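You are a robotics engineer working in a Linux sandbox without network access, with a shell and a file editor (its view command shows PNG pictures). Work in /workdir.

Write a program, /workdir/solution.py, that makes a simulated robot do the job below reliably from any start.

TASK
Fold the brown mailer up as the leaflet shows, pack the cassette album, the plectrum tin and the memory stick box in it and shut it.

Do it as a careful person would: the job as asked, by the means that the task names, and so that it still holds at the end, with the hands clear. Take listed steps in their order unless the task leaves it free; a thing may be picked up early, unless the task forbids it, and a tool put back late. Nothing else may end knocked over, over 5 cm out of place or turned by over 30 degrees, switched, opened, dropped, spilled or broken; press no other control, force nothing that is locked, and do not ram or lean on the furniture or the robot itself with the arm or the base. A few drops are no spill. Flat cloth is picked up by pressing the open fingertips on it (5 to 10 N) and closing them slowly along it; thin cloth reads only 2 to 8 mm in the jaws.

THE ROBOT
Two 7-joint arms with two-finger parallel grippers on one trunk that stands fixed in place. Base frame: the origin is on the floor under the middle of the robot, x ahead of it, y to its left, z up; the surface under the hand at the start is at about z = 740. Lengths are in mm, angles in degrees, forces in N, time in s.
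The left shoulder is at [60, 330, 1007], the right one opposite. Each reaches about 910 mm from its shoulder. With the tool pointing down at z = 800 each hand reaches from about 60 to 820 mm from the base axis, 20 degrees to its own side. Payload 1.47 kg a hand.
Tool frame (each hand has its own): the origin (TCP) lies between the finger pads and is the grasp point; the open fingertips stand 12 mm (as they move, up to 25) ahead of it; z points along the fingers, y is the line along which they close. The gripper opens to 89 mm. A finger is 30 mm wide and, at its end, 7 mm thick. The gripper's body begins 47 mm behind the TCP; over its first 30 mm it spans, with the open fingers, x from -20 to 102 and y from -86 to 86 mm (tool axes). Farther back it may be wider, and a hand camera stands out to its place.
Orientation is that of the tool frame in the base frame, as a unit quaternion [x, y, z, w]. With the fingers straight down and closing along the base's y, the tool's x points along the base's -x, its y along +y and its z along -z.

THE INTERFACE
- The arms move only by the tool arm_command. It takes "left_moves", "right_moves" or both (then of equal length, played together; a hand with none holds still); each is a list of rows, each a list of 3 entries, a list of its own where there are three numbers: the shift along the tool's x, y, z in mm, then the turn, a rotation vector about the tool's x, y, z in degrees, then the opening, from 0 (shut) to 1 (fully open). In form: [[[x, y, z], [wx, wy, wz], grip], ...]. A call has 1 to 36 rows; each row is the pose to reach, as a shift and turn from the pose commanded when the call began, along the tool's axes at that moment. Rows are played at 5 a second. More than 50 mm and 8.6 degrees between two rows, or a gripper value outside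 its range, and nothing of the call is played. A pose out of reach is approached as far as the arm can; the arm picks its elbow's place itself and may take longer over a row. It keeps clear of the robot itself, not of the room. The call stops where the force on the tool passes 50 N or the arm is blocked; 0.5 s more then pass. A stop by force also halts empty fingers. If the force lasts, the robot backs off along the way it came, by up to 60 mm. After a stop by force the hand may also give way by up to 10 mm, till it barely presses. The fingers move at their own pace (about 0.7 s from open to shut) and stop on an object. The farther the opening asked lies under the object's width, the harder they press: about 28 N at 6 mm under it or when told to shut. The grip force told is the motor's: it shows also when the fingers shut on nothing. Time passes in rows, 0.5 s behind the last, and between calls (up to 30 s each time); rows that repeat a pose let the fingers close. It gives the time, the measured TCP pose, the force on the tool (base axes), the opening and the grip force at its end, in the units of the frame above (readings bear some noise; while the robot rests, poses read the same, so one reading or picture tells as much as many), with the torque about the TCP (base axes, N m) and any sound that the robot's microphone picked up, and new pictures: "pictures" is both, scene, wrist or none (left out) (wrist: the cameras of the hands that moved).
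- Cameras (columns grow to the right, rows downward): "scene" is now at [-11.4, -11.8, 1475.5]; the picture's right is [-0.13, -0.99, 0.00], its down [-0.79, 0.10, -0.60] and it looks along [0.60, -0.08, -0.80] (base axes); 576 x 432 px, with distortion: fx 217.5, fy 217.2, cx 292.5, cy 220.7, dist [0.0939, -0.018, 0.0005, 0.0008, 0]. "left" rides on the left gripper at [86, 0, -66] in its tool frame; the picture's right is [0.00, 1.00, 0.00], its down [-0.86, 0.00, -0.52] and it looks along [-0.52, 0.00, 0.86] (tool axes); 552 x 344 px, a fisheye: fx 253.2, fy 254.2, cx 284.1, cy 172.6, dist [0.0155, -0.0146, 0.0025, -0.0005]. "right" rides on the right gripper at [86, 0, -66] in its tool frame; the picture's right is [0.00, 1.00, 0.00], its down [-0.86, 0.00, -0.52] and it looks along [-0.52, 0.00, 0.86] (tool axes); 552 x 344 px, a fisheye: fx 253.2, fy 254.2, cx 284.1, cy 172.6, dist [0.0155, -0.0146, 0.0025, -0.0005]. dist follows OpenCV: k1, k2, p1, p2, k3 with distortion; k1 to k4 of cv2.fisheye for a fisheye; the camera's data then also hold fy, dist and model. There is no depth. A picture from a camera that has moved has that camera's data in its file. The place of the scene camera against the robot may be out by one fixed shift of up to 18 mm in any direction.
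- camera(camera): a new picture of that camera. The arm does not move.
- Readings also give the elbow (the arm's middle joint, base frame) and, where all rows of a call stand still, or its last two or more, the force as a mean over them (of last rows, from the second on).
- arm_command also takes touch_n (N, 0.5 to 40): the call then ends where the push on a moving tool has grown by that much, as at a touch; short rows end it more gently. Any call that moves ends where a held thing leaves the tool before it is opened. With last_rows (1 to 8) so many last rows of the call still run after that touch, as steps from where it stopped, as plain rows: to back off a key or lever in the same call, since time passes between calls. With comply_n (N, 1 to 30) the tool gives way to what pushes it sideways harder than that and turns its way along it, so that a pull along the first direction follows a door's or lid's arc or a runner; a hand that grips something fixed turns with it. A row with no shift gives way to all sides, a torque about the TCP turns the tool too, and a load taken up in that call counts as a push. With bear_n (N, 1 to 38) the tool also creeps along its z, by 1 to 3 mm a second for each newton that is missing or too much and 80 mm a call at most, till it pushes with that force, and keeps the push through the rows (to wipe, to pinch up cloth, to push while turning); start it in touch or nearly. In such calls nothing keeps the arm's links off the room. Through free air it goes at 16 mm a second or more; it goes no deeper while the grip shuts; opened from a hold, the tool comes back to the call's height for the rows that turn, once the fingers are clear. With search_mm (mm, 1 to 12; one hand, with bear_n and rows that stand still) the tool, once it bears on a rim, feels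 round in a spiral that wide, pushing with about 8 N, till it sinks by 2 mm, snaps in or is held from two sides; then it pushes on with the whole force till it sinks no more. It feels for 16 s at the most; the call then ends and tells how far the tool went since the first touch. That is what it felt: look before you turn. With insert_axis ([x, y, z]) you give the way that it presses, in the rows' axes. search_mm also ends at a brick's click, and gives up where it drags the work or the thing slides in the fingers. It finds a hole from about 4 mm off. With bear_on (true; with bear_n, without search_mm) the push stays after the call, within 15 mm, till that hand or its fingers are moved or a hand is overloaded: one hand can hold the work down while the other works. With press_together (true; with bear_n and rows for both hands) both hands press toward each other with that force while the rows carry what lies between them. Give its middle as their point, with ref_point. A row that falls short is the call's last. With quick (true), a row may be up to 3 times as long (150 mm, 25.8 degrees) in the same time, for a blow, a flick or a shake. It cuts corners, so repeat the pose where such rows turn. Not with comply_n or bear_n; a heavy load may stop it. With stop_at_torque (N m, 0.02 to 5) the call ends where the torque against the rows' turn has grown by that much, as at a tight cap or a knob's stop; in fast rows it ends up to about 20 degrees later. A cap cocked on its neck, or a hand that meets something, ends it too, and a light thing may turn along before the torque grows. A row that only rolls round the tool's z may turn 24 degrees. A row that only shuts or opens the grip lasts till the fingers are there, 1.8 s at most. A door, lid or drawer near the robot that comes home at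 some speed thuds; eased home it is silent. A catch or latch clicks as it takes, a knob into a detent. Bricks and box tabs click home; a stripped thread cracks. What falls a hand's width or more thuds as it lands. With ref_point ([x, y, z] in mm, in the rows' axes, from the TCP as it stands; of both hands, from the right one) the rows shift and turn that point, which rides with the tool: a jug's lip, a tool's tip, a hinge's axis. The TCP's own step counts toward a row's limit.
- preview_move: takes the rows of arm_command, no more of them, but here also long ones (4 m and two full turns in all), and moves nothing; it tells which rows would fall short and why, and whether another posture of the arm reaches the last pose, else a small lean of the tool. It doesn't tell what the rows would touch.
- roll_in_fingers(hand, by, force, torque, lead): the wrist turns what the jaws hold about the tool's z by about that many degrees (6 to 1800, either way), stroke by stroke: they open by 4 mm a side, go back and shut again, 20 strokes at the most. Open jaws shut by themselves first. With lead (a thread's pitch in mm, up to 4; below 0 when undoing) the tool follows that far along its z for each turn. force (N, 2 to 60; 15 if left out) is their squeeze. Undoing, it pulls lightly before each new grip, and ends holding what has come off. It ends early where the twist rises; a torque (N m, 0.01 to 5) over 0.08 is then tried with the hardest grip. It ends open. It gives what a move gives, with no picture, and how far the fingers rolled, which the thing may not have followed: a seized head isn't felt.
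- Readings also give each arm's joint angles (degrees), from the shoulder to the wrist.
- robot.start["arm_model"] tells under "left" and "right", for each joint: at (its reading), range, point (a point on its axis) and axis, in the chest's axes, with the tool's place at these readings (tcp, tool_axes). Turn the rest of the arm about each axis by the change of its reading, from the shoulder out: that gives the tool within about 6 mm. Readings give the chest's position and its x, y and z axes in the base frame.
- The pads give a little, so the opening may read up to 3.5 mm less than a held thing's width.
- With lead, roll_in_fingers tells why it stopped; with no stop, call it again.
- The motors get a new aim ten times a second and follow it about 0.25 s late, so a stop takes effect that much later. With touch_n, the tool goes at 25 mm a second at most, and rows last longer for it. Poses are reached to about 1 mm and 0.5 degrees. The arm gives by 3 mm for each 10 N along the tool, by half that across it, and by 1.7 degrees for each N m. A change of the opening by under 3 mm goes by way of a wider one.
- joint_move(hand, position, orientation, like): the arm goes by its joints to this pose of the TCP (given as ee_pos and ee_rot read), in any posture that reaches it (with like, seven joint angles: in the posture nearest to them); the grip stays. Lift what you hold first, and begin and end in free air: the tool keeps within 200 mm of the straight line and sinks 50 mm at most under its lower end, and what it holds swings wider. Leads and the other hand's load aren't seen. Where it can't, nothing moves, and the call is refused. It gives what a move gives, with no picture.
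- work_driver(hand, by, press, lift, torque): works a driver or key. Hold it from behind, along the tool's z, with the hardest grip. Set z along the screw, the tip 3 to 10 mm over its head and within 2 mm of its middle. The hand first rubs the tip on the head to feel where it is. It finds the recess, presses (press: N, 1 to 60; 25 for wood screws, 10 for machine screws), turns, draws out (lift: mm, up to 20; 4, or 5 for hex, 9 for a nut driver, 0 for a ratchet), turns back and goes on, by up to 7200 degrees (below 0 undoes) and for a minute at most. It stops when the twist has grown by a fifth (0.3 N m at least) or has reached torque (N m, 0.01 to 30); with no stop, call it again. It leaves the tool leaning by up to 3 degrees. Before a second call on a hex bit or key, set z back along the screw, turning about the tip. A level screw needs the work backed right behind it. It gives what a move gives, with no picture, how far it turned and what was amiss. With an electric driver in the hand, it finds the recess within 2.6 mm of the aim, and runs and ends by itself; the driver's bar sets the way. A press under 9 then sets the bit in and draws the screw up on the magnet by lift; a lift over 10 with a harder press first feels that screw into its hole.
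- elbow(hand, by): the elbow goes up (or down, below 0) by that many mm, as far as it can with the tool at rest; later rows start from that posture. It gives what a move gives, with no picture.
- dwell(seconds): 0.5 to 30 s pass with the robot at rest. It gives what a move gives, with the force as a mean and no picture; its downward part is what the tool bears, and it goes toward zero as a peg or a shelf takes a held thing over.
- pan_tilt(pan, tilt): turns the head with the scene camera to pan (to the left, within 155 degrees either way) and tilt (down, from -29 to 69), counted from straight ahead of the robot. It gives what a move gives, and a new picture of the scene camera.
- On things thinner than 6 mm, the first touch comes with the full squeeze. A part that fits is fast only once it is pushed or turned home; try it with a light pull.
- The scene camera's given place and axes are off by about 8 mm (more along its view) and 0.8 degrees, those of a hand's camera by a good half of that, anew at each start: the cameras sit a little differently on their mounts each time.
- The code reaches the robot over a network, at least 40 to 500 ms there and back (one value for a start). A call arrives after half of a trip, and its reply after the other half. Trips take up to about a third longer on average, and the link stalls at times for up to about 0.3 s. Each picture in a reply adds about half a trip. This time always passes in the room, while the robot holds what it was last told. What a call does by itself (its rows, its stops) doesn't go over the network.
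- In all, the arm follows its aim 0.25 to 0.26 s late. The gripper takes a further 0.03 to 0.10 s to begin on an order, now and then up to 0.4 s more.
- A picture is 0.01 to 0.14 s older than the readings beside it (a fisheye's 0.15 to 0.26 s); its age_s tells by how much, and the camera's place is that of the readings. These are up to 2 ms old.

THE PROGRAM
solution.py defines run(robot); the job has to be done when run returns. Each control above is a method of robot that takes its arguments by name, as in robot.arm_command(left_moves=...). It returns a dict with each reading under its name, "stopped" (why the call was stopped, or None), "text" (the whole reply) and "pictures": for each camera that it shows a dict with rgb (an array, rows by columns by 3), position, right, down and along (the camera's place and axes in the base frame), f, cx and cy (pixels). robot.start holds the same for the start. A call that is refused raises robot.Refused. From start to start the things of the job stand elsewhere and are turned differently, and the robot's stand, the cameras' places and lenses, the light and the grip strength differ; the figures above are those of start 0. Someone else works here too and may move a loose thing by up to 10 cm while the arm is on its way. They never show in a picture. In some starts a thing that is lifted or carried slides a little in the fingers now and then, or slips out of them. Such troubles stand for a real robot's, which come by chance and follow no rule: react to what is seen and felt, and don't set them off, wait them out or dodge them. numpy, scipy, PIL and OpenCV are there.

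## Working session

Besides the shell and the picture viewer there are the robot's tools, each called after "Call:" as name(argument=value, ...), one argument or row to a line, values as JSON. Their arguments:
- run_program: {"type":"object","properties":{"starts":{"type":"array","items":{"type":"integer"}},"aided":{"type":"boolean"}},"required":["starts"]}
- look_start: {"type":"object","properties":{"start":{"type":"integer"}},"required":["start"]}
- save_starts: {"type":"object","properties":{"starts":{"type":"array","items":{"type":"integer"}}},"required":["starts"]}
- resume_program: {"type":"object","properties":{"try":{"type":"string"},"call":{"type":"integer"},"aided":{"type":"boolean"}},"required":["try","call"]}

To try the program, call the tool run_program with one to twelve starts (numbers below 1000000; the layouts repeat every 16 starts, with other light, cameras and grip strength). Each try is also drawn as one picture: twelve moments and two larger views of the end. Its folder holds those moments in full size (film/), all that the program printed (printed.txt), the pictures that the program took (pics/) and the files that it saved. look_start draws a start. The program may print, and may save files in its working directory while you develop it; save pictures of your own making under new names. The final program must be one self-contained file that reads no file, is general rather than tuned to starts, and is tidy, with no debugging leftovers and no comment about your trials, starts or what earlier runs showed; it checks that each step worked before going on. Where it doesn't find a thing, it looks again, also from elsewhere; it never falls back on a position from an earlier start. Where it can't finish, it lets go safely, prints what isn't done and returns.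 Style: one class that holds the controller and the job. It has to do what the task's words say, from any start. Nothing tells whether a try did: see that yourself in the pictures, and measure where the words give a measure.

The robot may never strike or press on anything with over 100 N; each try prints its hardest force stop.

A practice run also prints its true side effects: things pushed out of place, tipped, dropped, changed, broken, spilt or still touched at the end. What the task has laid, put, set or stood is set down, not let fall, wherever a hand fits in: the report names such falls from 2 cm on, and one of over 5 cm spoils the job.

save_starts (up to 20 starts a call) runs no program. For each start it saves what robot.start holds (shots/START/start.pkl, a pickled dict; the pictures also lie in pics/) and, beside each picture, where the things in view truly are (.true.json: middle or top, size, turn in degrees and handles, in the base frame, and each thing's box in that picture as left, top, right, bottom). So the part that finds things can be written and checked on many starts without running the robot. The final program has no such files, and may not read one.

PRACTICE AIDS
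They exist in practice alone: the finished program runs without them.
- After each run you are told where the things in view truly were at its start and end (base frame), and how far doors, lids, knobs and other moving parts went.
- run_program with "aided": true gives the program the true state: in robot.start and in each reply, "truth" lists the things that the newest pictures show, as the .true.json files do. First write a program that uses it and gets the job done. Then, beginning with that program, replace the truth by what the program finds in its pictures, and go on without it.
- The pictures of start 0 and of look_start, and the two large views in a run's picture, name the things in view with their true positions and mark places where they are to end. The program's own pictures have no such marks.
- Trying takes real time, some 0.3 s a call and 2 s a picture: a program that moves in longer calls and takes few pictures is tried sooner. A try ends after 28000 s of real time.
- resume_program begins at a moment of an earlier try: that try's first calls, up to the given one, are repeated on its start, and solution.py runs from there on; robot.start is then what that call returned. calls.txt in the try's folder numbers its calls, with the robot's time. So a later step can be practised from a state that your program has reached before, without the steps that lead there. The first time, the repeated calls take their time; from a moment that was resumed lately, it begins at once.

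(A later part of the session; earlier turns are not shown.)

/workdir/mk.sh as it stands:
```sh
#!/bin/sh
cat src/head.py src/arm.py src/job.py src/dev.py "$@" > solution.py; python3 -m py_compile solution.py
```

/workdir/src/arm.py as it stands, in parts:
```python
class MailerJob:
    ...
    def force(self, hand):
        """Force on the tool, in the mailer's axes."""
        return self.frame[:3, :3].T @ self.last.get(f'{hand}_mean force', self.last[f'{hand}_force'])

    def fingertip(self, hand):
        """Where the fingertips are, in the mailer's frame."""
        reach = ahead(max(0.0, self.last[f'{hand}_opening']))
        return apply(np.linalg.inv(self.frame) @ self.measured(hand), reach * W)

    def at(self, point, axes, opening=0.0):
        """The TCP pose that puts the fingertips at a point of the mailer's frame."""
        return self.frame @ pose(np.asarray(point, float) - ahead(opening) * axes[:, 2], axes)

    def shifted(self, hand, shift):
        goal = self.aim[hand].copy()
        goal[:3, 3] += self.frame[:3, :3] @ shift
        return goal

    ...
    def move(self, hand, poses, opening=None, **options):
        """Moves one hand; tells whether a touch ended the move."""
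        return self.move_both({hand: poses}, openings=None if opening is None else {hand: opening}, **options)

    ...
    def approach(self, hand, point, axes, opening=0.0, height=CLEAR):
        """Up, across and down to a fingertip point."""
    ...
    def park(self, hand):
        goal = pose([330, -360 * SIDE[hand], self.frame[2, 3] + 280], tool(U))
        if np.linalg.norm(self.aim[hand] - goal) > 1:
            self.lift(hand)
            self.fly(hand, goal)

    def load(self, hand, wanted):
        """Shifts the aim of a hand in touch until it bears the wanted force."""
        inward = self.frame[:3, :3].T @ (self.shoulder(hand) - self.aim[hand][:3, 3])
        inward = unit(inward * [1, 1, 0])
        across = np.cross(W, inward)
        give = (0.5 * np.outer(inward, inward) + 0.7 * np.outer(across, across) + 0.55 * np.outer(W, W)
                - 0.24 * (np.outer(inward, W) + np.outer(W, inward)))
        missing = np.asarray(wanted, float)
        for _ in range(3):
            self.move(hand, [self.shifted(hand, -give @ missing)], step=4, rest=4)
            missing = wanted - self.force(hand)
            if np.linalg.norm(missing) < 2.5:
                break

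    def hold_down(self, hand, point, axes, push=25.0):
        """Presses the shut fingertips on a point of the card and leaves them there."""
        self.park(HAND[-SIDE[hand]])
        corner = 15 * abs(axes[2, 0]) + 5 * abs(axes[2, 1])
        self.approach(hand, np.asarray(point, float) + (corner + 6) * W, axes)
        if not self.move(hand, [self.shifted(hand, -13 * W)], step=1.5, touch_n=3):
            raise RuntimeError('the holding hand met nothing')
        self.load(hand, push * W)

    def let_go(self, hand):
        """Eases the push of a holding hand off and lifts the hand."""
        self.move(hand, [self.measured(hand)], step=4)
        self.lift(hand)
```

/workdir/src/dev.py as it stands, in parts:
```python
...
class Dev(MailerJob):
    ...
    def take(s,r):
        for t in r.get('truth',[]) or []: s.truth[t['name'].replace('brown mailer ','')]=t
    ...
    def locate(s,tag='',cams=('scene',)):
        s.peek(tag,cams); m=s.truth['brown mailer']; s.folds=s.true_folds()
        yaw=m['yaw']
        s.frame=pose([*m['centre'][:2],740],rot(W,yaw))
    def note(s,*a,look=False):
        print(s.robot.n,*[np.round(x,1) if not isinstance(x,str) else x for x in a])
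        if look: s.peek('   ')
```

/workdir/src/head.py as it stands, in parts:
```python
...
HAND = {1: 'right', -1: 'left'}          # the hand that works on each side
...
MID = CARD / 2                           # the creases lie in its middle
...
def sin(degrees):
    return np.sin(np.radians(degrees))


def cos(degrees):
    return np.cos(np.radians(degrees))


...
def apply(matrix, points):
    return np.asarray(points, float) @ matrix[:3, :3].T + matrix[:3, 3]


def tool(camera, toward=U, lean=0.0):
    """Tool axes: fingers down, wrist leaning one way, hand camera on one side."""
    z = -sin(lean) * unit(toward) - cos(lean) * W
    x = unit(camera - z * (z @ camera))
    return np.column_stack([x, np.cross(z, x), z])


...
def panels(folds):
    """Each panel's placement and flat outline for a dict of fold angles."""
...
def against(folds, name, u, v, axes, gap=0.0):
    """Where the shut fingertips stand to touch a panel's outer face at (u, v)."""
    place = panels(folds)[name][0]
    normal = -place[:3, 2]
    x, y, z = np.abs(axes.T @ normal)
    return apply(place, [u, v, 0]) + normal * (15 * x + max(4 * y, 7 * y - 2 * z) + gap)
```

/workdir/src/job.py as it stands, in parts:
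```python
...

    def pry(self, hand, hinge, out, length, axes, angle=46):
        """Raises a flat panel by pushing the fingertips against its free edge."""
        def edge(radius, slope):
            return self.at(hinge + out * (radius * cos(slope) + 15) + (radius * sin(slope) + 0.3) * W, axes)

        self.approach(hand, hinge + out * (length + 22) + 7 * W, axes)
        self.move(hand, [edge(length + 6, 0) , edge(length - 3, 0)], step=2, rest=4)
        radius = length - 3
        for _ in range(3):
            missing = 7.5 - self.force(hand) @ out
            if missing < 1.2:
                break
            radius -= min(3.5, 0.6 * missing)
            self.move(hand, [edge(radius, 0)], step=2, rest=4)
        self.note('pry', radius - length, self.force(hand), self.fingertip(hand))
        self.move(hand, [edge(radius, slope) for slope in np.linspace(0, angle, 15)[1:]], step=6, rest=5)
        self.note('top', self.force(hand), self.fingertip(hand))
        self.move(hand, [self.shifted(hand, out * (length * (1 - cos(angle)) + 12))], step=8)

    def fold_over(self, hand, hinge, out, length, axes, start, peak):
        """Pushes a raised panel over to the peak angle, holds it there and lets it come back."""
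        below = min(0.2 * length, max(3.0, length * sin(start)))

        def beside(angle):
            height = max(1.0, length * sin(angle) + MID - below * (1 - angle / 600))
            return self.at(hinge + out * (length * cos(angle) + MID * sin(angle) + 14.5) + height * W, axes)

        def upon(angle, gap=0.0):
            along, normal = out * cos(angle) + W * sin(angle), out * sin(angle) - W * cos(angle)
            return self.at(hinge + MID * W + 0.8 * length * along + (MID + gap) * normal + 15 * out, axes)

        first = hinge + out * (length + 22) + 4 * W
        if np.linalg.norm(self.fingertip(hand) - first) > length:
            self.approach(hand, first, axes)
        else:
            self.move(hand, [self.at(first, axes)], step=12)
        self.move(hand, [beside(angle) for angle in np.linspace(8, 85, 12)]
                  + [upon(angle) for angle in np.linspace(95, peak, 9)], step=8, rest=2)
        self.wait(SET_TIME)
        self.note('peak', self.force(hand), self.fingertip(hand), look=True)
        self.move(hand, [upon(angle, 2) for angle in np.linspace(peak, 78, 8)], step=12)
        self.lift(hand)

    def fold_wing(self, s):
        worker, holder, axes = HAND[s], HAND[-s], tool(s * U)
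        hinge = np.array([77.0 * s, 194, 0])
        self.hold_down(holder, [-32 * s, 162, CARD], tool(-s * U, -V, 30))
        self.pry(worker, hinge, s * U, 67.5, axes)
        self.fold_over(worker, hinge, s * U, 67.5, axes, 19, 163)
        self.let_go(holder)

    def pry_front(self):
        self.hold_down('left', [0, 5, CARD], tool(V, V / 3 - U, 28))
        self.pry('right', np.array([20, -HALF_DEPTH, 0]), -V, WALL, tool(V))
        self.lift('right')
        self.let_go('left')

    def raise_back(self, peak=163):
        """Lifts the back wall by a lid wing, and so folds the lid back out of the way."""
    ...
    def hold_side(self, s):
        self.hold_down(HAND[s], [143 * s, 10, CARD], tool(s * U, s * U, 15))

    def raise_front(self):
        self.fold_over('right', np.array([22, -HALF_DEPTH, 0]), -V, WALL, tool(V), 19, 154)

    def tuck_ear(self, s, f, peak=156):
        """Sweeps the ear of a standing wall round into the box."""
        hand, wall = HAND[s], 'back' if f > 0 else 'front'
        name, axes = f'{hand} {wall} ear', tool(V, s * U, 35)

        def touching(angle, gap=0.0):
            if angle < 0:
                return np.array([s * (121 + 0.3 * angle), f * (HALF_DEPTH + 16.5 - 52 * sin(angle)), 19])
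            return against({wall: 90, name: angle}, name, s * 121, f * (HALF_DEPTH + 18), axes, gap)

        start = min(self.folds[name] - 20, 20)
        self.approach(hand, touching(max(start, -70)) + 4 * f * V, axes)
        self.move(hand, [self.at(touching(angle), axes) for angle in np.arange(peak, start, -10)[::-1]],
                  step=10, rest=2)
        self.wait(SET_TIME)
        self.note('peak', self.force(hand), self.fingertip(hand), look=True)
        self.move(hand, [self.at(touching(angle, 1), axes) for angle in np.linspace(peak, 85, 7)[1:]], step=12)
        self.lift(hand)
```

Call:
resume_program(
  try="034_start1",
  call=65,
  aided=true,
)

```text
start 1: the program ran to its end; ended at 170 s after 15 calls; force stops 0; side effects: order box is still touched; order box front is still touched; picture: runs/035_start1/film.png
truly, at the start (base frame, mm): brown mailer middle [440.0, -29.0, 741.0], turned -99.0 degrees; cassette album middle [639.0, 195.0, 774.0], turned -32.0 degrees; brown mailer inside top [444.0, -30.0, 743.0], turned -99.0 degrees; plectrum tin middle [521.0, -358.0, 748.0], turned 122.0 degrees; memory stick box middle [392.0, -361.0, 748.0], turned 141.0 degrees; brown mailer right inner wall middle [408.0, -234.0, 741.0], turned to 0.0 degrees (shut 90.0, open 0.0); brown mailer right wall top middle [414.0, -194.0, 741.0], turned to 0.0 degrees (shut 90.0, open 0.0); brown mailer right outer wall middle [421.0, -154.0, 741.0], turned to -0.0 degrees (shut 90.0, open 0.0); brown mailer right back ear middle [515.0, -153.0, 741.0], turned to 0.0 degrees (shut 90.0, open 0.0); brown mailer left front ear middle [365.0, 94.0, 741.0], turned to -0.0 degrees (shut 90.0, open 0.0); brown mailer right front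 ear middle [332.0, -124.0, 741.0], turned to -0.0 degrees (shut 90.0, open 0.0); brown mailer left outer wall middle [459.0, 95.0, 741.0], turned to -0.0 degrees (shut 90.0, open 0.0); brown mailer front wall middle [347.0, -15.0, 741.0], turned to -0.0 degrees (shut 90.0, open 0.0); brown mailer left wall top middle [466.0, 135.0, 741.0], turned to 0.0 degrees (shut 90.0, open 0.0); green-dot piano key middle [370.0, -441.0, 748.0], turned -88.0 degrees; brown mailer right lid wing middle [608.0, -162.0, 741.0], turned to 0.0 degrees (shut 90.0, open 0.0)
truly, at the end (base frame, mm): brown mailer middle [442.0, -30.0, 741.0], turned -98.0 degrees; cassette album middle [639.0, 195.0, 774.0], turned -32.0 degrees; brown mailer inside top [446.0, -31.0, 743.0], turned -98.0 degrees; memory stick box middle [392.0, -361.0, 748.0], turned 141.0 degrees; brown mailer front wall middle [359.0, -18.0, 767.0], turned to 42.7 degrees (shut 90.0, open 0.0); brown mailer back wall middle [535.0, -44.0, 741.0], turned to 0.0 degrees (shut 90.0, open 0.0); brown mailer right front ear middle [344.0, -127.0, 766.0], turned to 0.0 degrees (shut 90.0, open 0.0); brown mailer left outer wall middle [460.0, 95.0, 742.0], turned to 0.1 degrees (shut 90.0, open 0.0); brown mailer left back ear middle [550.0, 66.0, 742.0], turned to 0.2 degrees (shut 90.0, open 0.0); brown mailer left front ear middle [376.0, 91.0, 766.0], turned to 0.0 degrees (shut 90.0, open 0.0); brown mailer right outer wall middle [423.0, -155.0, 741.0], turned to 0.0 degrees (shut 90.0, open 0.0); brown mailer right back ear middle [517.0, -153.0, 742.0], turned to 0.2 degrees (shut 90.0, open 0.0); brown mailer left wall top middle [466.0, 135.0, 742.0], turned to -0.0 degrees (shut 90.0, open 0.0); brown mailer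 right wall top middle [417.0, -195.0, 742.0], turned to -0.0 degrees (shut 90.0, open 0.0); brown mailer lid middle [626.0, -57.0, 741.0], turned to -0.0 degrees (shut 90.0, open 0.0); brown mailer left lid wing middle [636.0, 16.0, 769.0], turned to 96.8 degrees (shut 90.0, open 0.0)
truly, parts that move: brown mailer right inner wall turns from 90 (shut) to 0 (open) degrees: 0 at the start, 0 to 0 on the way, 0 at the end; brown mailer right wall top turns from 90 (shut) to 0 (open) degrees: 0 at the start, 0 to 0 on the way, -0 at the end; brown mailer right outer wall turns from 90 (shut) to 0 (open) degrees: -0 at the start, -0 to -0 on the way, 0 at the end; brown mailer right back ear turns from 90 (shut) to 0 (open) degrees: 0 at the start, 0 to 0.2 on the way, 0.2 at the end; brown mailer left front ear turns from 90 (shut) to 0 (open) degrees: -0 at the start, -0 to -0 on the way, 0 at the end; brown mailer right front ear turns from 90 (shut) to 0 (open) degrees: -0 at the start, -0 to -0 on the way, 0 at the end; brown mailer left outer wall turns from 90 (shut) to 0 (open) degrees: -0 at the start, -0 to 0.1 on the way, 0.1 at the end; brown mailer front wall turns from 90 (shut) to 0 (open) degrees: -0 at the start, -0 to 42.7 on the way, 42.7 at the end
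1  t=155 [441.0, -30.0, 741.0] -99.0 0 {}
2 in [-0.1 -5.5  1.7] [  19.7 -146.8   -0.3] [ 0.5 -0.7 23.2]
3 in [ 0.9 -8.1  4.7] [  19.7 -146.7   -0.3]
5 3.3 [-0.2 -7.5  0.3] [  20.2 -146.     1.8] 1.3 slip -1.3 [0.3 5.7 4.5]
7 9.9 [-0.5 -7.6 -1.5] [  20.5 -145.    10.2] 7.7 slip -1.2 [0.3 6.  4.6]
9 16.5 [-0.3 -8.3 -1.3] [  20.8 -143.4   17.4] 13.2 slip -0.9 [0.3 6.2 4.6]
11 23 [-2.3 -9.1 -1.2] [  21.  -141.4   25.1] 18.9 slip -0.3 [0.2 6.3 4.6]
13 33 [-0.  -7.  -0.1] [  21.  -136.2   37.2] 28.9 slip 0.0 [0.3 6.5 4.6]
15 46 [  0.8 -10.3   5.5] [  21.1 -125.5   51.5] 42.6 slip 0.3 [0.3 6.5 4.6]
```

```bash
cd /workdir; python3 - <<'EOF'
s=open('src/arm.py').read()
s=s.replace("def hold_down(self, hand, point, axes, push=25.0):","def hold_down(self, hand, point, axes, brace=(0, 0, 0)):").replace("self.load(hand, push * W)","self.load(hand, 28 * W + brace)")
open('src/arm.py','w').write(s)
s=open('src/job.py').read()
i=s.index('    def pry('); j=s.index('    def fold_over')
s=s[:i]+'''    def pry(self, hand, hinge, out, length, axes, angle=42):
        """Raises a flat panel by pushing the fingertips against its free edge."""
        def edge(radius, slope):
            return self.at(hinge + out * (radius * cos(slope) + 15) + (radius * sin(slope) + 0.3) * W, axes)

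        self.approach(hand, hinge + out * (length + 22) + 7 * W, axes)
        radius = length - 4
        self.move(hand, [edge(length + 6, -0.5), edge(length, -0.5), edge(radius, 0)], step=2, rest=4)
        for _ in range(3):
            missing = 10.5 - self.force(hand) @ out
            if missing < 1.2:
                break
            radius -= min(4.0, 0.7 * missing)
            self.move(hand, [edge(radius, 0)], step=2, rest=4)
        self.note('pry', radius - length, self.force(hand), self.fingertip(hand))
        self.move(hand, [edge(radius, slope) for slope in np.linspace(0, angle, 31)[1:]], rest=5)
        self.note('top', self.force(hand), self.fingertip(hand))
        self.move(hand, [self.shifted(hand, out * (length * (1 - cos(angle)) + 14))], step=8)

'''+s[j:]
s=s.replace("tool(-s * U, -V, 30))","tool(-s * U, -V, 30), -3 * s * U)").replace("tool(V, V / 3 - U, 28))","tool(V, V / 3 - U, 28), 4 * V)")
s=s.replace("67.5, axes, 19, 163","67.5, axes, 17, 164").replace("tool(V), 19, 154","tool(V), 17, 159")
s=s.replace("against({wall: 90, name: angle}","against({wall: self.folds[wall], name: angle}").replace("def tuck_ear(self, s, f, peak=156)","def tuck_ear(self, s, f, peak=160)")
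s+='''
    def hold_back_ear(self, s):
        """Draws the back wall upright by one of its ears and presses the mailer down there."""
        hand, axes = HAND[s], tool(s * U, s * U, 22)

        def corner(angle):
            return apply(panels({'back': angle, f'{hand} back ear': 90})[f'{hand} back ear'][0], [112 * s, 128, MID])

        start = self.folds['back']
        self.park(HAND[-s])
        self.approach(hand, corner(start) + 8 * W, axes)
        self.move(hand, [self.shifted(hand, -16 * W)], step=1.5, touch_n=2)
        self.note('ear top', self.fingertip(hand) - corner(start))
        self.move(hand, [self.shifted(hand, corner(angle) - corner(start) - 4 * W)
                         for angle in np.linspace(start, 92, 6)], step=3)
        self.load(hand, 28 * W - 3 * s * -U, self.force(hand))
        self.note('held', self.force(hand), self.fingertip(hand), look=True)

    def roll_side(self, s):
        """Stands a side wall up and rolls its inner wall over the ears until the tabs take."""
        hand, axes, v = HAND[s], tool(s * U), 5.0
        name = f'{hand} inner'

        def touching(outer, roll, along):
            place = panels({f'{hand} outer': outer, f'{hand} roll': roll})[name][0]
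            if outer + roll < 90:
                point = apply(place, [244 * s, v, 0]) - (74 - along) * W
                return self.at([point[0] + 14.5 * s, v, max(point[2], 1)], axes)
            corner = 15 if outer + roll <= 180 else -15
            return self.at(apply(place, [(170 + along) * s, v, 0]) + corner * s * U, axes)

        self.pry(hand, np.array([166.7 * s, v, 0]), s * U, 77.3, axes, 55)
        self.note('pried', look=True)
        self.move(hand, [self.at([266 * s, v, 4], axes)], step=12)
        keys = np.array([(0, 10, 58), (0, 21, 58), (12, 39, 58), (30, 46, 58), (45, 48, 56), (70, 52, 54),
                         (92, 58, 56), (92, 87.9, 62)])
        self.move(hand, [touching(*key) for key in keys[:5]], step=8); self.note('a', self.force(hand), look=True)
        self.move(hand, [touching(*key) for key in keys[5:7]], step=8); self.note('b', self.force(hand), look=True)
        self.move(hand, [touching(92, roll, along) for roll, along in ((72, 59), (87.9, 62), (105, 39), (120, 46))], step=8)
        self.note('c', self.force(hand), look=True)
        self.move(hand, [touching(90, roll, along) for roll, along in ((135, 50), (150, 54), (165, 57))], step=6)
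        self.note('d', self.force(hand), look=True)
        self.move(hand, [touching(90, 180, 58)], step=3, rest=3)
        self.note('e', self.force(hand), self.fingertip(hand), look=True)
        for _ in range(3):
            self.move(hand, [self.shifted(hand, 3 * s * U)], step=2, rest=3)
            self.note('f', self.force(hand), self.fingertip(hand), look=True)
            if -s * self.force(hand)[0] > 10:
                break
        self.move(hand, [self.shifted(hand, -25 * s * U)], step=8)
        self.note('off', look=True)
'''
open('src/job.py','w').write(s)
s=open('src/arm.py').read()
s=s.replace("def load(self, hand, wanted):","def load(self, hand, wanted, present=(0, 0, 0)):").replace("missing = np.asarray(wanted, float)\n","missing = wanted - present\n")
open('src/arm.py','w').write(s)
EOF
cat > x1.py <<'EOF'
def run(robot):
    j=Dev(robot); j.locate()
    j.pry_front(); j.locate('front pry')
    j.raise_back(); j.locate('back')
    j.hold_side(-1); j.raise_front(); j.locate('front')
    j.tuck_ear(1,-1); j.locate('ear'); j.tuck_ear(1,1); j.locate('ear'); j.let_go('left')
    j.hold_side(1)
    j.tuck_ear(-1,-1); j.locate('ear'); j.tuck_ear(-1,1); j.locate('ear'); j.let_go('right'); j.park('left'); j.park('right'); j.locate('ears done')
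    j.hold_back_ear(1); j.locate(); j.roll_side(-1)
EOF
./mk.sh x1.py
```

```text
(no output)
```

Call:
resume_program(
  try="032_start1",
  call=54,
  aided=true,
)

```text
start 1: the program crashed; ended at 219 s after 34 calls; force stops 1, the hardest at 50 N; side effects: order box is still touched; picture: runs/036_start1/film.png
truly, at the start (base frame, mm): brown mailer middle [440.0, -29.0, 741.0], turned -99.0 degrees; cassette album middle [639.0, 195.0, 774.0], turned -32.0 degrees; brown mailer inside top [444.0, -30.0, 743.0], turned -99.0 degrees; plectrum tin middle [521.0, -358.0, 748.0], turned 122.0 degrees; memory stick box middle [392.0, -361.0, 748.0], turned 141.0 degrees; brown mailer right inner wall middle [408.0, -234.0, 741.0], turned to 0.0 degrees (shut 90.0, open 0.0); brown mailer right wall top middle [414.0, -194.0, 741.0], turned to 0.0 degrees (shut 90.0, open 0.0); brown mailer right outer wall middle [421.0, -154.0, 741.0], turned to -0.0 degrees (shut 90.0, open 0.0); brown mailer right back ear middle [515.0, -153.0, 741.0], turned to 0.0 degrees (shut 90.0, open 0.0); brown mailer left front ear middle [365.0, 94.0, 741.0], turned to -0.0 degrees (shut 90.0, open 0.0); brown mailer right front ear middle [332.0, -124.0, 741.0], turned to -0.0 degrees (shut 90.0, open 0.0); brown mailer left outer wall middle [459.0, 95.0, 741.0], turned to -0.0 degrees (shut 90.0, open 0.0); brown mailer front wall middle [347.0, -15.0, 741.0], turned to -0.0 degrees (shut 90.0, open 0.0); brown mailer left wall top middle [466.0, 135.0, 741.0], turned to 0.0 degrees (shut 90.0, open 0.0); green-dot piano key middle [370.0, -441.0, 748.0], turned -88.0 degrees; brown mailer right lid wing middle [608.0, -162.0, 741.0], turned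 to 0.0 degrees (shut 90.0, open 0.0)
truly, at the end (base frame, mm): brown mailer middle [439.0, -30.0, 741.0], turned -99.0 degrees; cassette album middle [639.0, 195.0, 774.0], turned -32.0 degrees; brown mailer inside top [443.0, -30.0, 743.0], turned -99.0 degrees; plectrum tin middle [521.0, -358.0, 748.0], turned 122.0 degrees; memory stick box middle [392.0, -361.0, 748.0], turned 141.0 degrees; brown mailer right lid wing middle [553.0, -126.0, 835.0], turned to 90.3 degrees (shut 90.0, open 0.0); brown mailer front wall middle [348.0, -15.0, 751.0], turned to 15.3 degrees (shut 90.0, open 0.0); brown mailer left front ear middle [367.0, 94.0, 751.0], turned to 0.0 degrees (shut 90.0, open 0.0); brown mailer right back ear middle [497.0, -147.0, 775.0], turned to -29.8 degrees (shut 90.0, open 0.0); brown mailer left outer wall middle [460.0, 95.0, 742.0], turned to 0.3 degrees (shut 90.0, open 0.0); brown mailer lid middle [563.0, -50.0, 807.0], turned to -87.2 degrees (shut 90.0, open 0.0); brown mailer back wall middle [502.0, -40.0, 778.0], turned to 79.1 degrees (shut 90.0, open 0.0); brown mailer left wall top middle [466.0, 135.0, 742.0], turned to -0.0 degrees (shut 90.0, open 0.0); brown mailer left back ear middle [531.0, 64.0, 775.0], turned to -29.8 degrees (shut 90.0, open 0.0); brown mailer tuck flap middle [649.0, -64.0, 795.0], turned to 0.1 degrees (shut 90.0, open 0.0); brown mailer left lid wing middle [578.0, 23.0, 835.0], turned to 96.6 degrees (shut 90.0, open 0.0)
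truly, parts that move: brown mailer right inner wall turns from 90 (shut) to 0 (open) degrees: 0 at the start, 0 to 0 on the way, 0 at the end; brown mailer right wall top turns from 90 (shut) to 0 (open) degrees: 0 at the start, 0 to 0 on the way, 0 at the end; brown mailer right outer wall turns from 90 (shut) to 0 (open) degrees: -0 at the start, -0 to -0 on the way, 0 at the end; brown mailer right back ear turns from 90 (shut) to 0 (open) degrees: 0 at the start, -56.7 to 0.2 on the way, -29.8 at the end; brown mailer left front ear turns from 90 (shut) to 0 (open) degrees: -0 at the start, -0 to -0 on the way, 0 at the end; brown mailer right front ear turns from 90 (shut) to 0 (open) degrees: -0 at the start, -0 to -0 on the way, 0 at the end; brown mailer left outer wall turns from 90 (shut) to 0 (open) degrees: -0 at the start, -0 to 1.6 on the way, 0.3 at the end; brown mailer front wall turns from 90 (shut) to 0 (open) degrees: -0 at the start, -0 to 39.1 on the way, 15.3 at the end
1  t=131 [441.0, -30.0, 742.0] -99.0 0 {}
13 pry -6.3 [ -1.4 -13.4   3.3] [  20.3 -146.3    0.1]
14 top [  1.5 -13.2   6.6] [  20.5 -129.4   47.5]
19 front pry t=176 [441.0, -30.0, 742.0] -99.0 0 {'f': 15.4}
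29 pinch 3.2 [-2.   0.5  1.2]
31 peak [3.3 3.2 7.4] [78.2 16.  59.5]
32     t=214 [438.0, -31.0, 741.0] -100.0 0 {'b': 154.7, 'lbe': -56.7, 'l': -136.0, 'rbe': -56.7, 'rw': 90.1}
Traceback (most recent call last):
  File "solution.py", line 502, in run
    j.raise_back(); j.locate('back')
    ~~~~~~~~~~~~^^
  File "solution.py", line 380, in raise_back
    self.set_jaws('right', 40)
    ~~~~~~~~~~~~~^^^^^^^^^^^^^
  File "solution.py", line 236, in set_jaws
    self.move(hand, [self.aim[hand]], opening, rest=2)
    ~~~~~~~~~^^^^^^^^^^^^^^^^^^^^^^^^^^^^^^^^^^^^^^^^^
  File "solution.py", line 232, in move
    return self.move_both({hand: poses}, openings=None if opening is None else {hand: opening}, **options)
           ~~~~~~~~~~~~~~^^^^^^^^^^^^^^^^^^^^^^^^^^^^^^^^^^^^^^^^^^^^^^^^^^^^^^^^^^^^^^^^^^^^^^^^^^^^^^^^^
  File "solution.py", line 226, in move_both
    raise RuntimeError(f"an arm was stopped: {self.last['stopped']}")
RuntimeError: an arm was stopped: stopped in row 1 (left hand): the force on the tool passed its limit at 50 N (the readings are from after the stop); the commanded pose is now the measured one
```

```bash
cd /workdir; ls; cat src/head.py src/arm.py
```

```text
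__pycache__
cam.py
clear.py
d1.py
d2.py
d3.py
g.py
kin.py
lib.py
mk.sh
model.py
o1.py
old
ops.py
pics
runs
shots
solution.py
src
start0
tools_view.py
v
x1.py
x2.py
"""Folds the brown mailer, packs the three things in it and shuts it.

Most places are given in the mailer's own frame: the origin lies on the table
under the middle of the base panel, u runs to the right, v toward the lid and
w up. Lengths are in mm, angles in degrees, forces in N.
"""
import cv2
import numpy as np
from scipy.optimize import least_squares
from scipy.spatial.transform import Rotation

U, V, W = np.eye(3)
HAND = {1: 'right', -1: 'left'}          # the hand that works on each side
SIDE = {'right': 1, 'left': -1}
OPEN = 89.0                              # widest opening of the jaws
CLEAR = 210.0                            # fingertip height for travel
CARD = 3.0                               # thickness of the card
MID = CARD / 2                           # the creases lie in its middle
WALL = 75.0                              # height of the walls
HALF_DEPTH = 56.5                        # creases of the front and back wall
SET_TIME = 5.0                           # a crease held this long keeps more of its fold


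def sin(degrees):
    return np.sin(np.radians(degrees))


def cos(degrees):
    return np.cos(np.radians(degrees))


def unit(vector):
    vector = np.asarray(vector, float)
    return vector / np.linalg.norm(vector)


def rot(axis, degrees):
    return Rotation.from_rotvec(unit(axis) * np.radians(degrees)).as_matrix()


def pose(position, rotation):
    matrix = np.eye(4)
    matrix[:3, :3], matrix[:3, 3] = rotation, position
    return matrix


def apply(matrix, points):
    return np.asarray(points, float) @ matrix[:3, :3].T + matrix[:3, 3]


def tool(camera, toward=U, lean=0.0):
    """Tool axes: fingers down, wrist leaning one way, hand camera on one side."""
    z = -sin(lean) * unit(toward) - cos(lean) * W
    x = unit(camera - z * (z @ camera))
    return np.column_stack([x, np.cross(z, x), z])


def ahead(opening):
    """How far the fingertips stand ahead of the TCP."""
    return np.sqrt(55 ** 2 - (opening / 2 - 9) ** 2) - 29.9


def crease(point, axis, degrees):
    turn, point = rot(axis, degrees), np.array([*point, MID])
    return pose(point - turn @ point, turn)


def panels(folds):
    """Each panel's placement and flat outline for a dict of fold angles."""
    def angle(name):
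        return folds.get(name, 0.0)

    def mirrored(points, s, f=1):
        return [(s * u, f * v) for u, v in points]

    def strip(half, near, far):
        return [(-half, near), (half, near), (half, far), (-half, far)]

    ear = [(85, 60), (133, 60), (137, 64), (137, 114), (112, 128), (85, 130)]
    wing = [(77, 133), (97, 138), (118, 150), (133, 165), (144.5, 181), (144.5, 211), (77, 234)]
    flap = [(73.5, 241.5), (73.5, 290), (67, 305), (52, 311.5)]
    found = {'base': (np.eye(4), strip(88, -HALF_DEPTH, HALF_DEPTH))}
    for f, wall in ((-1, 'front'), (1, 'back')):
        place = crease((0, f * HALF_DEPTH), f * U, angle(wall))
        found[wall] = place, strip(85, f * HALF_DEPTH, f * (HALF_DEPTH + WALL))
        for s, side in HAND.items():
            name = f'{side} {wall} ear'
            found[name] = place @ crease((s * 85, 0), -s * V, angle(name)), mirrored(ear, s, f)
    lid = found['back'][0] @ crease((0, 131.5), U, angle('lid'))
    found['lid'] = lid, strip(77, 131.5, 241.5)
    found['flap'] = lid @ crease((0, 241.5), U, angle('flap')), flap + mirrored(flap[::-1], -1)
    for s, side in HAND.items():
        roll = angle(f'{side} roll') / 2
        outer = crease((s * 88.2, 0), -s * V, angle(f'{side} outer'))
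        top = outer @ crease((s * 163.3, 0), -s * V, roll)
        found[f'{side} wing'] = (lid @ crease((s * 77, 0), -s * V, angle(f'{side} wing')),
                                 mirrored(wing, s))
        found[f'{side} outer'] = outer, mirrored([(88, -58), (163.3, -58), (163.3, 58), (88, 58)], s)
        found[f'{side} top'] = top, mirrored([(163.3, -54), (170.1, -54), (170.1, 54), (163.3, 54)], s)
        found[f'{side} inner'] = (top @ crease((s * 170.1, 0), -s * V, roll),
                                  mirrored([(170.1, -54), (244, -51), (244, 51), (170.1, 54)], s))
    return found


def against(folds, name, u, v, axes, gap=0.0):
    """Where the shut fingertips stand to touch a panel's outer face at (u, v)."""
    place = panels(folds)[name][0]
    normal = -place[:3, 2]
    x, y, z = np.abs(axes.T @ normal)
    return apply(place, [u, v, 0]) + normal * (15 * x + max(4 * y, 7 * y - 2 * z) + gap)


class MailerJob:
    """The controller of both arms, the seeing and the steps of the job."""

    def __init__(self, robot):
        self.robot = robot
        self.last = robot.start
        self.model = robot.start['arm_model']
        self.chest = pose(robot.start['chest position'], np.array(robot.start['chest axes']).T)
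        self.aim = {hand: self.measured(hand) for hand in SIDE}
        self.grip = {hand: OPEN for hand in SIDE}
        self.frame = np.eye(4)           # the mailer's frame in the base frame
        self.folds = {}                  # fold angles as last seen

    # ------------------------------------------------------------ kinematics

    def shoulder(self, hand):
        return apply(self.chest, self.model[hand]['point'][0])

    def forward(self, hand, joints):
        """The TCP's pose and the joints' places and axes."""
        model, chain, points, axes = self.model[hand], self.chest, [], []
        directions = np.array([unit(axis) for axis in model['axis']])
        turns = Rotation.from_rotvec(directions * np.radians(joints - model['at'])[:, None])
        for point, axis, turn in zip(np.array(model['point']), directions, turns.as_matrix()):
            points.append(apply(chain, point))
            axes.append(chain[:3, :3] @ axis)
            chain = chain @ pose(point - turn @ point, turn)
        return chain @ pose(model['tcp'], np.array(model['tool_axes']).T), np.array(points), np.array(axes)

    def inverse(self, hand, goal, joints):
        """Joint angles for a pose, elbow up, and by how much they miss it."""
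        low, high = np.array(self.model[hand]['range']).T
        joints = np.array(joints, float)
        for count in range(60):
            tcp, points, axes = self.forward(hand, joints)
            error = np.r_[(goal[:3, 3] - tcp[:3, 3]) / 300,
                          Rotation.from_matrix(goal[:3, :3] @ tcp[:3, :3].T).as_rotvec()]
            jacobian = np.vstack([np.cross(axes, tcp[:3, 3] - points).T / 300, axes.T])
            solver = jacobian.T @ np.linalg.inv(jacobian @ jacobian.T + 1e-3 * np.eye(6))
            upright = np.zeros(7)
            upright[2] = -0.15 * np.radians(joints[2]) * (count < 35)
            step = np.degrees(solver @ (error - jacobian @ upright) + upright)
            step *= min(1, 20 / (np.abs(step).max() + 1e-9))
            joints = np.clip(joints + step, low + 4, high - 4)
            if np.abs(step).max() < 0.02:
                break
        return joints, 300 * np.linalg.norm(error)

    def posture(self, hand, goal):
        """The plainest posture that reaches a pose, and by how much it misses."""
        wrist = goal[:3, 3] - 240 * goal[:3, 2] - self.shoulder(hand)
        heading = -SIDE[hand] * np.degrees(np.arctan2(wrist[1], wrist[0]))
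        tried = [self.inverse(hand, goal, [-heading, 0, 0, 90, 0, bend, roll])
                 for bend in (80, 20) for roll in (0, 110, -110)]

        def cost(solution):
            q, miss = solution
            return 50 * miss + abs(q[2]) + 0.5 * abs(q[4]) + 0.2 * abs(q[6]) + max(0, 20 - q[5])
        return min(tried, key=cost)

    # ---------------------------------------------------------------- motion

    def measured(self, hand):
        return pose(self.last[f'{hand}_ee_pos'], Rotation.from_quat(self.last[f'{hand}_ee_rot']).as_matrix())

    def force(self, hand):
        """Force on the tool, in the mailer's axes."""
        return self.frame[:3, :3].T @ self.last.get(f'{hand}_mean force', self.last[f'{hand}_force'])

    def fingertip(self, hand):
        """Where the fingertips are, in the mailer's frame."""
        reach = ahead(max(0.0, self.last[f'{hand}_opening']))
        return apply(np.linalg.inv(self.frame) @ self.measured(hand), reach * W)

    def at(self, point, axes, opening=0.0):
        """The TCP pose that puts the fingertips at a point of the mailer's frame."""
        return self.frame @ pose(np.asarray(point, float) - ahead(opening) * axes[:, 2], axes)

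    def shifted(self, hand, shift):
        goal = self.aim[hand].copy()
        goal[:3, 3] += self.frame[:3, :3] @ shift
        return goal

    def move_both(self, paths, step=30, turn=7, rest=0, openings=None, **options):
        """Takes each hand along straight lines through its list of poses."""
        rows = {hand: [] for hand in paths}
        start = {hand: self.aim[hand] for hand in paths}
        grips = {**self.grip, **(openings or {})}
        for goals in zip(*paths.values()):
            changes = {hand: (goal[:3, 3] - start[hand][:3, 3],
                              Rotation.from_matrix(start[hand][:3, :3].T @ goal[:3, :3]).as_rotvec())
                       for hand, goal in zip(paths, goals)}
            count = max(max(np.linalg.norm(shift) / step, np.degrees(np.linalg.norm(twist)) / turn, 1)
                        for shift, twist in changes.values())
            for hand, (shift, twist) in changes.items():
                for part in np.linspace(0, 1, int(np.ceil(count)) + 1)[1:]:
                    rows[hand].append(pose(start[hand][:3, 3] + part * shift, start[hand][:3, :3]
                                           @ Rotation.from_rotvec(part * twist).as_matrix()))
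                start[hand] = rows[hand][-1]
        for poses in rows.values():
            poses += poses[-1:] * rest
        for first in range(0, max(map(len, rows.values())), 36):
            moves = {}
            for hand, poses in rows.items():
                steps = [np.linalg.inv(self.aim[hand]) @ goal for goal in poses[first:first + 36]]
                moves[f'{hand}_moves'] = [
                    [each[:3, 3].tolist(), Rotation.from_matrix(each[:3, :3]).as_rotvec(degrees=True).tolist(),
                     float(grips[hand] / OPEN)] for each in steps]
                self.aim[hand], self.grip[hand] = poses[first:first + 36][-1], grips[hand]
            self.last = self.robot.arm_command(**moves, **options)
            if self.last['stopped']:
                self.aim = {hand: self.measured(hand) for hand in SIDE}
                if 'touch_n' not in options:
                    raise RuntimeError(f"an arm was stopped: {self.last['stopped']}")
                return True
        return False

    def move(self, hand, poses, opening=None, **options):
        """Moves one hand; tells whether a touch ended the move."""
        return self.move_both({hand: poses}, openings=None if opening is None else {hand: opening}, **options)

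    def set_jaws(self, hand, opening):
        if opening != self.grip[hand]:
            self.move(hand, [self.aim[hand]], opening, rest=2)

    def wait(self, seconds):
        self.last = self.robot.dwell(seconds=seconds)

    def lift(self, hand, height=CLEAR):
        rise = height - self.fingertip(hand)[2]
        if rise > 10:
            self.move(hand, [self.shifted(hand, min(rise, 20) * W), self.shifted(hand, rise * W)], step=40)

    def fly(self, hand, goal):
        """Goes through free air to a pose, in the plainest posture."""
        joints, miss = self.posture(hand, goal)
        if miss > 3:
            raise RuntimeError(f'a place is out of the reach of the {hand} arm')
        self.last = self.robot.joint_move(
            hand=hand, position=goal[:3, 3].tolist(), like=joints.tolist(),
            orientation=Rotation.from_matrix(goal[:3, :3]).as_quat().tolist())
        self.aim[hand] = goal
        if self.last['stopped']:
            self.aim = {each: self.measured(each) for each in SIDE}
            raise RuntimeError(f"an arm was stopped: {self.last['stopped']}")

    def approach(self, hand, point, axes, opening=0.0, height=CLEAR):
        """Up, across and down to a fingertip point."""
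        self.lift(hand, height)
        self.fly(hand, self.at([*point[:2], max(height, point[2])], axes, opening))
        if point[2] < height - 70:
            self.move(hand, [self.at(point + 60 * W, axes, opening)], opening, rest=1)
        else:
            self.set_jaws(hand, opening)
        self.move(hand, [self.at(point, axes, opening)], step=12)
        if np.linalg.norm(self.fingertip(hand) - point) > 8:
            self.aim[hand] = self.measured(hand)
            raise RuntimeError(f'the {hand} hand could not get to its place')

    def park(self, hand):
        goal = pose([330, -360 * SIDE[hand], self.frame[2, 3] + 280], tool(U))
        if np.linalg.norm(self.aim[hand] - goal) > 1:
            self.lift(hand)
            self.fly(hand, goal)

    def load(self, hand, wanted, present=(0, 0, 0)):
        """Shifts the aim of a hand in touch until it bears the wanted force."""
        inward = self.frame[:3, :3].T @ (self.shoulder(hand) - self.aim[hand][:3, 3])
        inward = unit(inward * [1, 1, 0])
        across = np.cross(W, inward)
        give = (0.5 * np.outer(inward, inward) + 0.7 * np.outer(across, across) + 0.55 * np.outer(W, W)
                - 0.24 * (np.outer(inward, W) + np.outer(W, inward)))
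        missing = wanted - present
        for _ in range(3):
            self.move(hand, [self.shifted(hand, -give @ missing)], step=4, rest=4)
            missing = wanted - self.force(hand)
            if np.linalg.norm(missing) < 2.5:
                break

    def hold_down(self, hand, point, axes, brace=(0, 0, 0)):
        """Presses the shut fingertips on a point of the card and leaves them there."""
        self.park(HAND[-SIDE[hand]])
        corner = 15 * abs(axes[2, 0]) + 5 * abs(axes[2, 1])
        self.approach(hand, np.asarray(point, float) + (corner + 6) * W, axes)
        if not self.move(hand, [self.shifted(hand, -13 * W)], step=1.5, touch_n=3):
            raise RuntimeError('the holding hand met nothing')
        self.load(hand, 28 * W + brace)

    def let_go(self, hand):
        """Eases the push of a holding hand off and lifts the hand."""
        self.move(hand, [self.measured(hand)], step=4)
        self.lift(hand)
```

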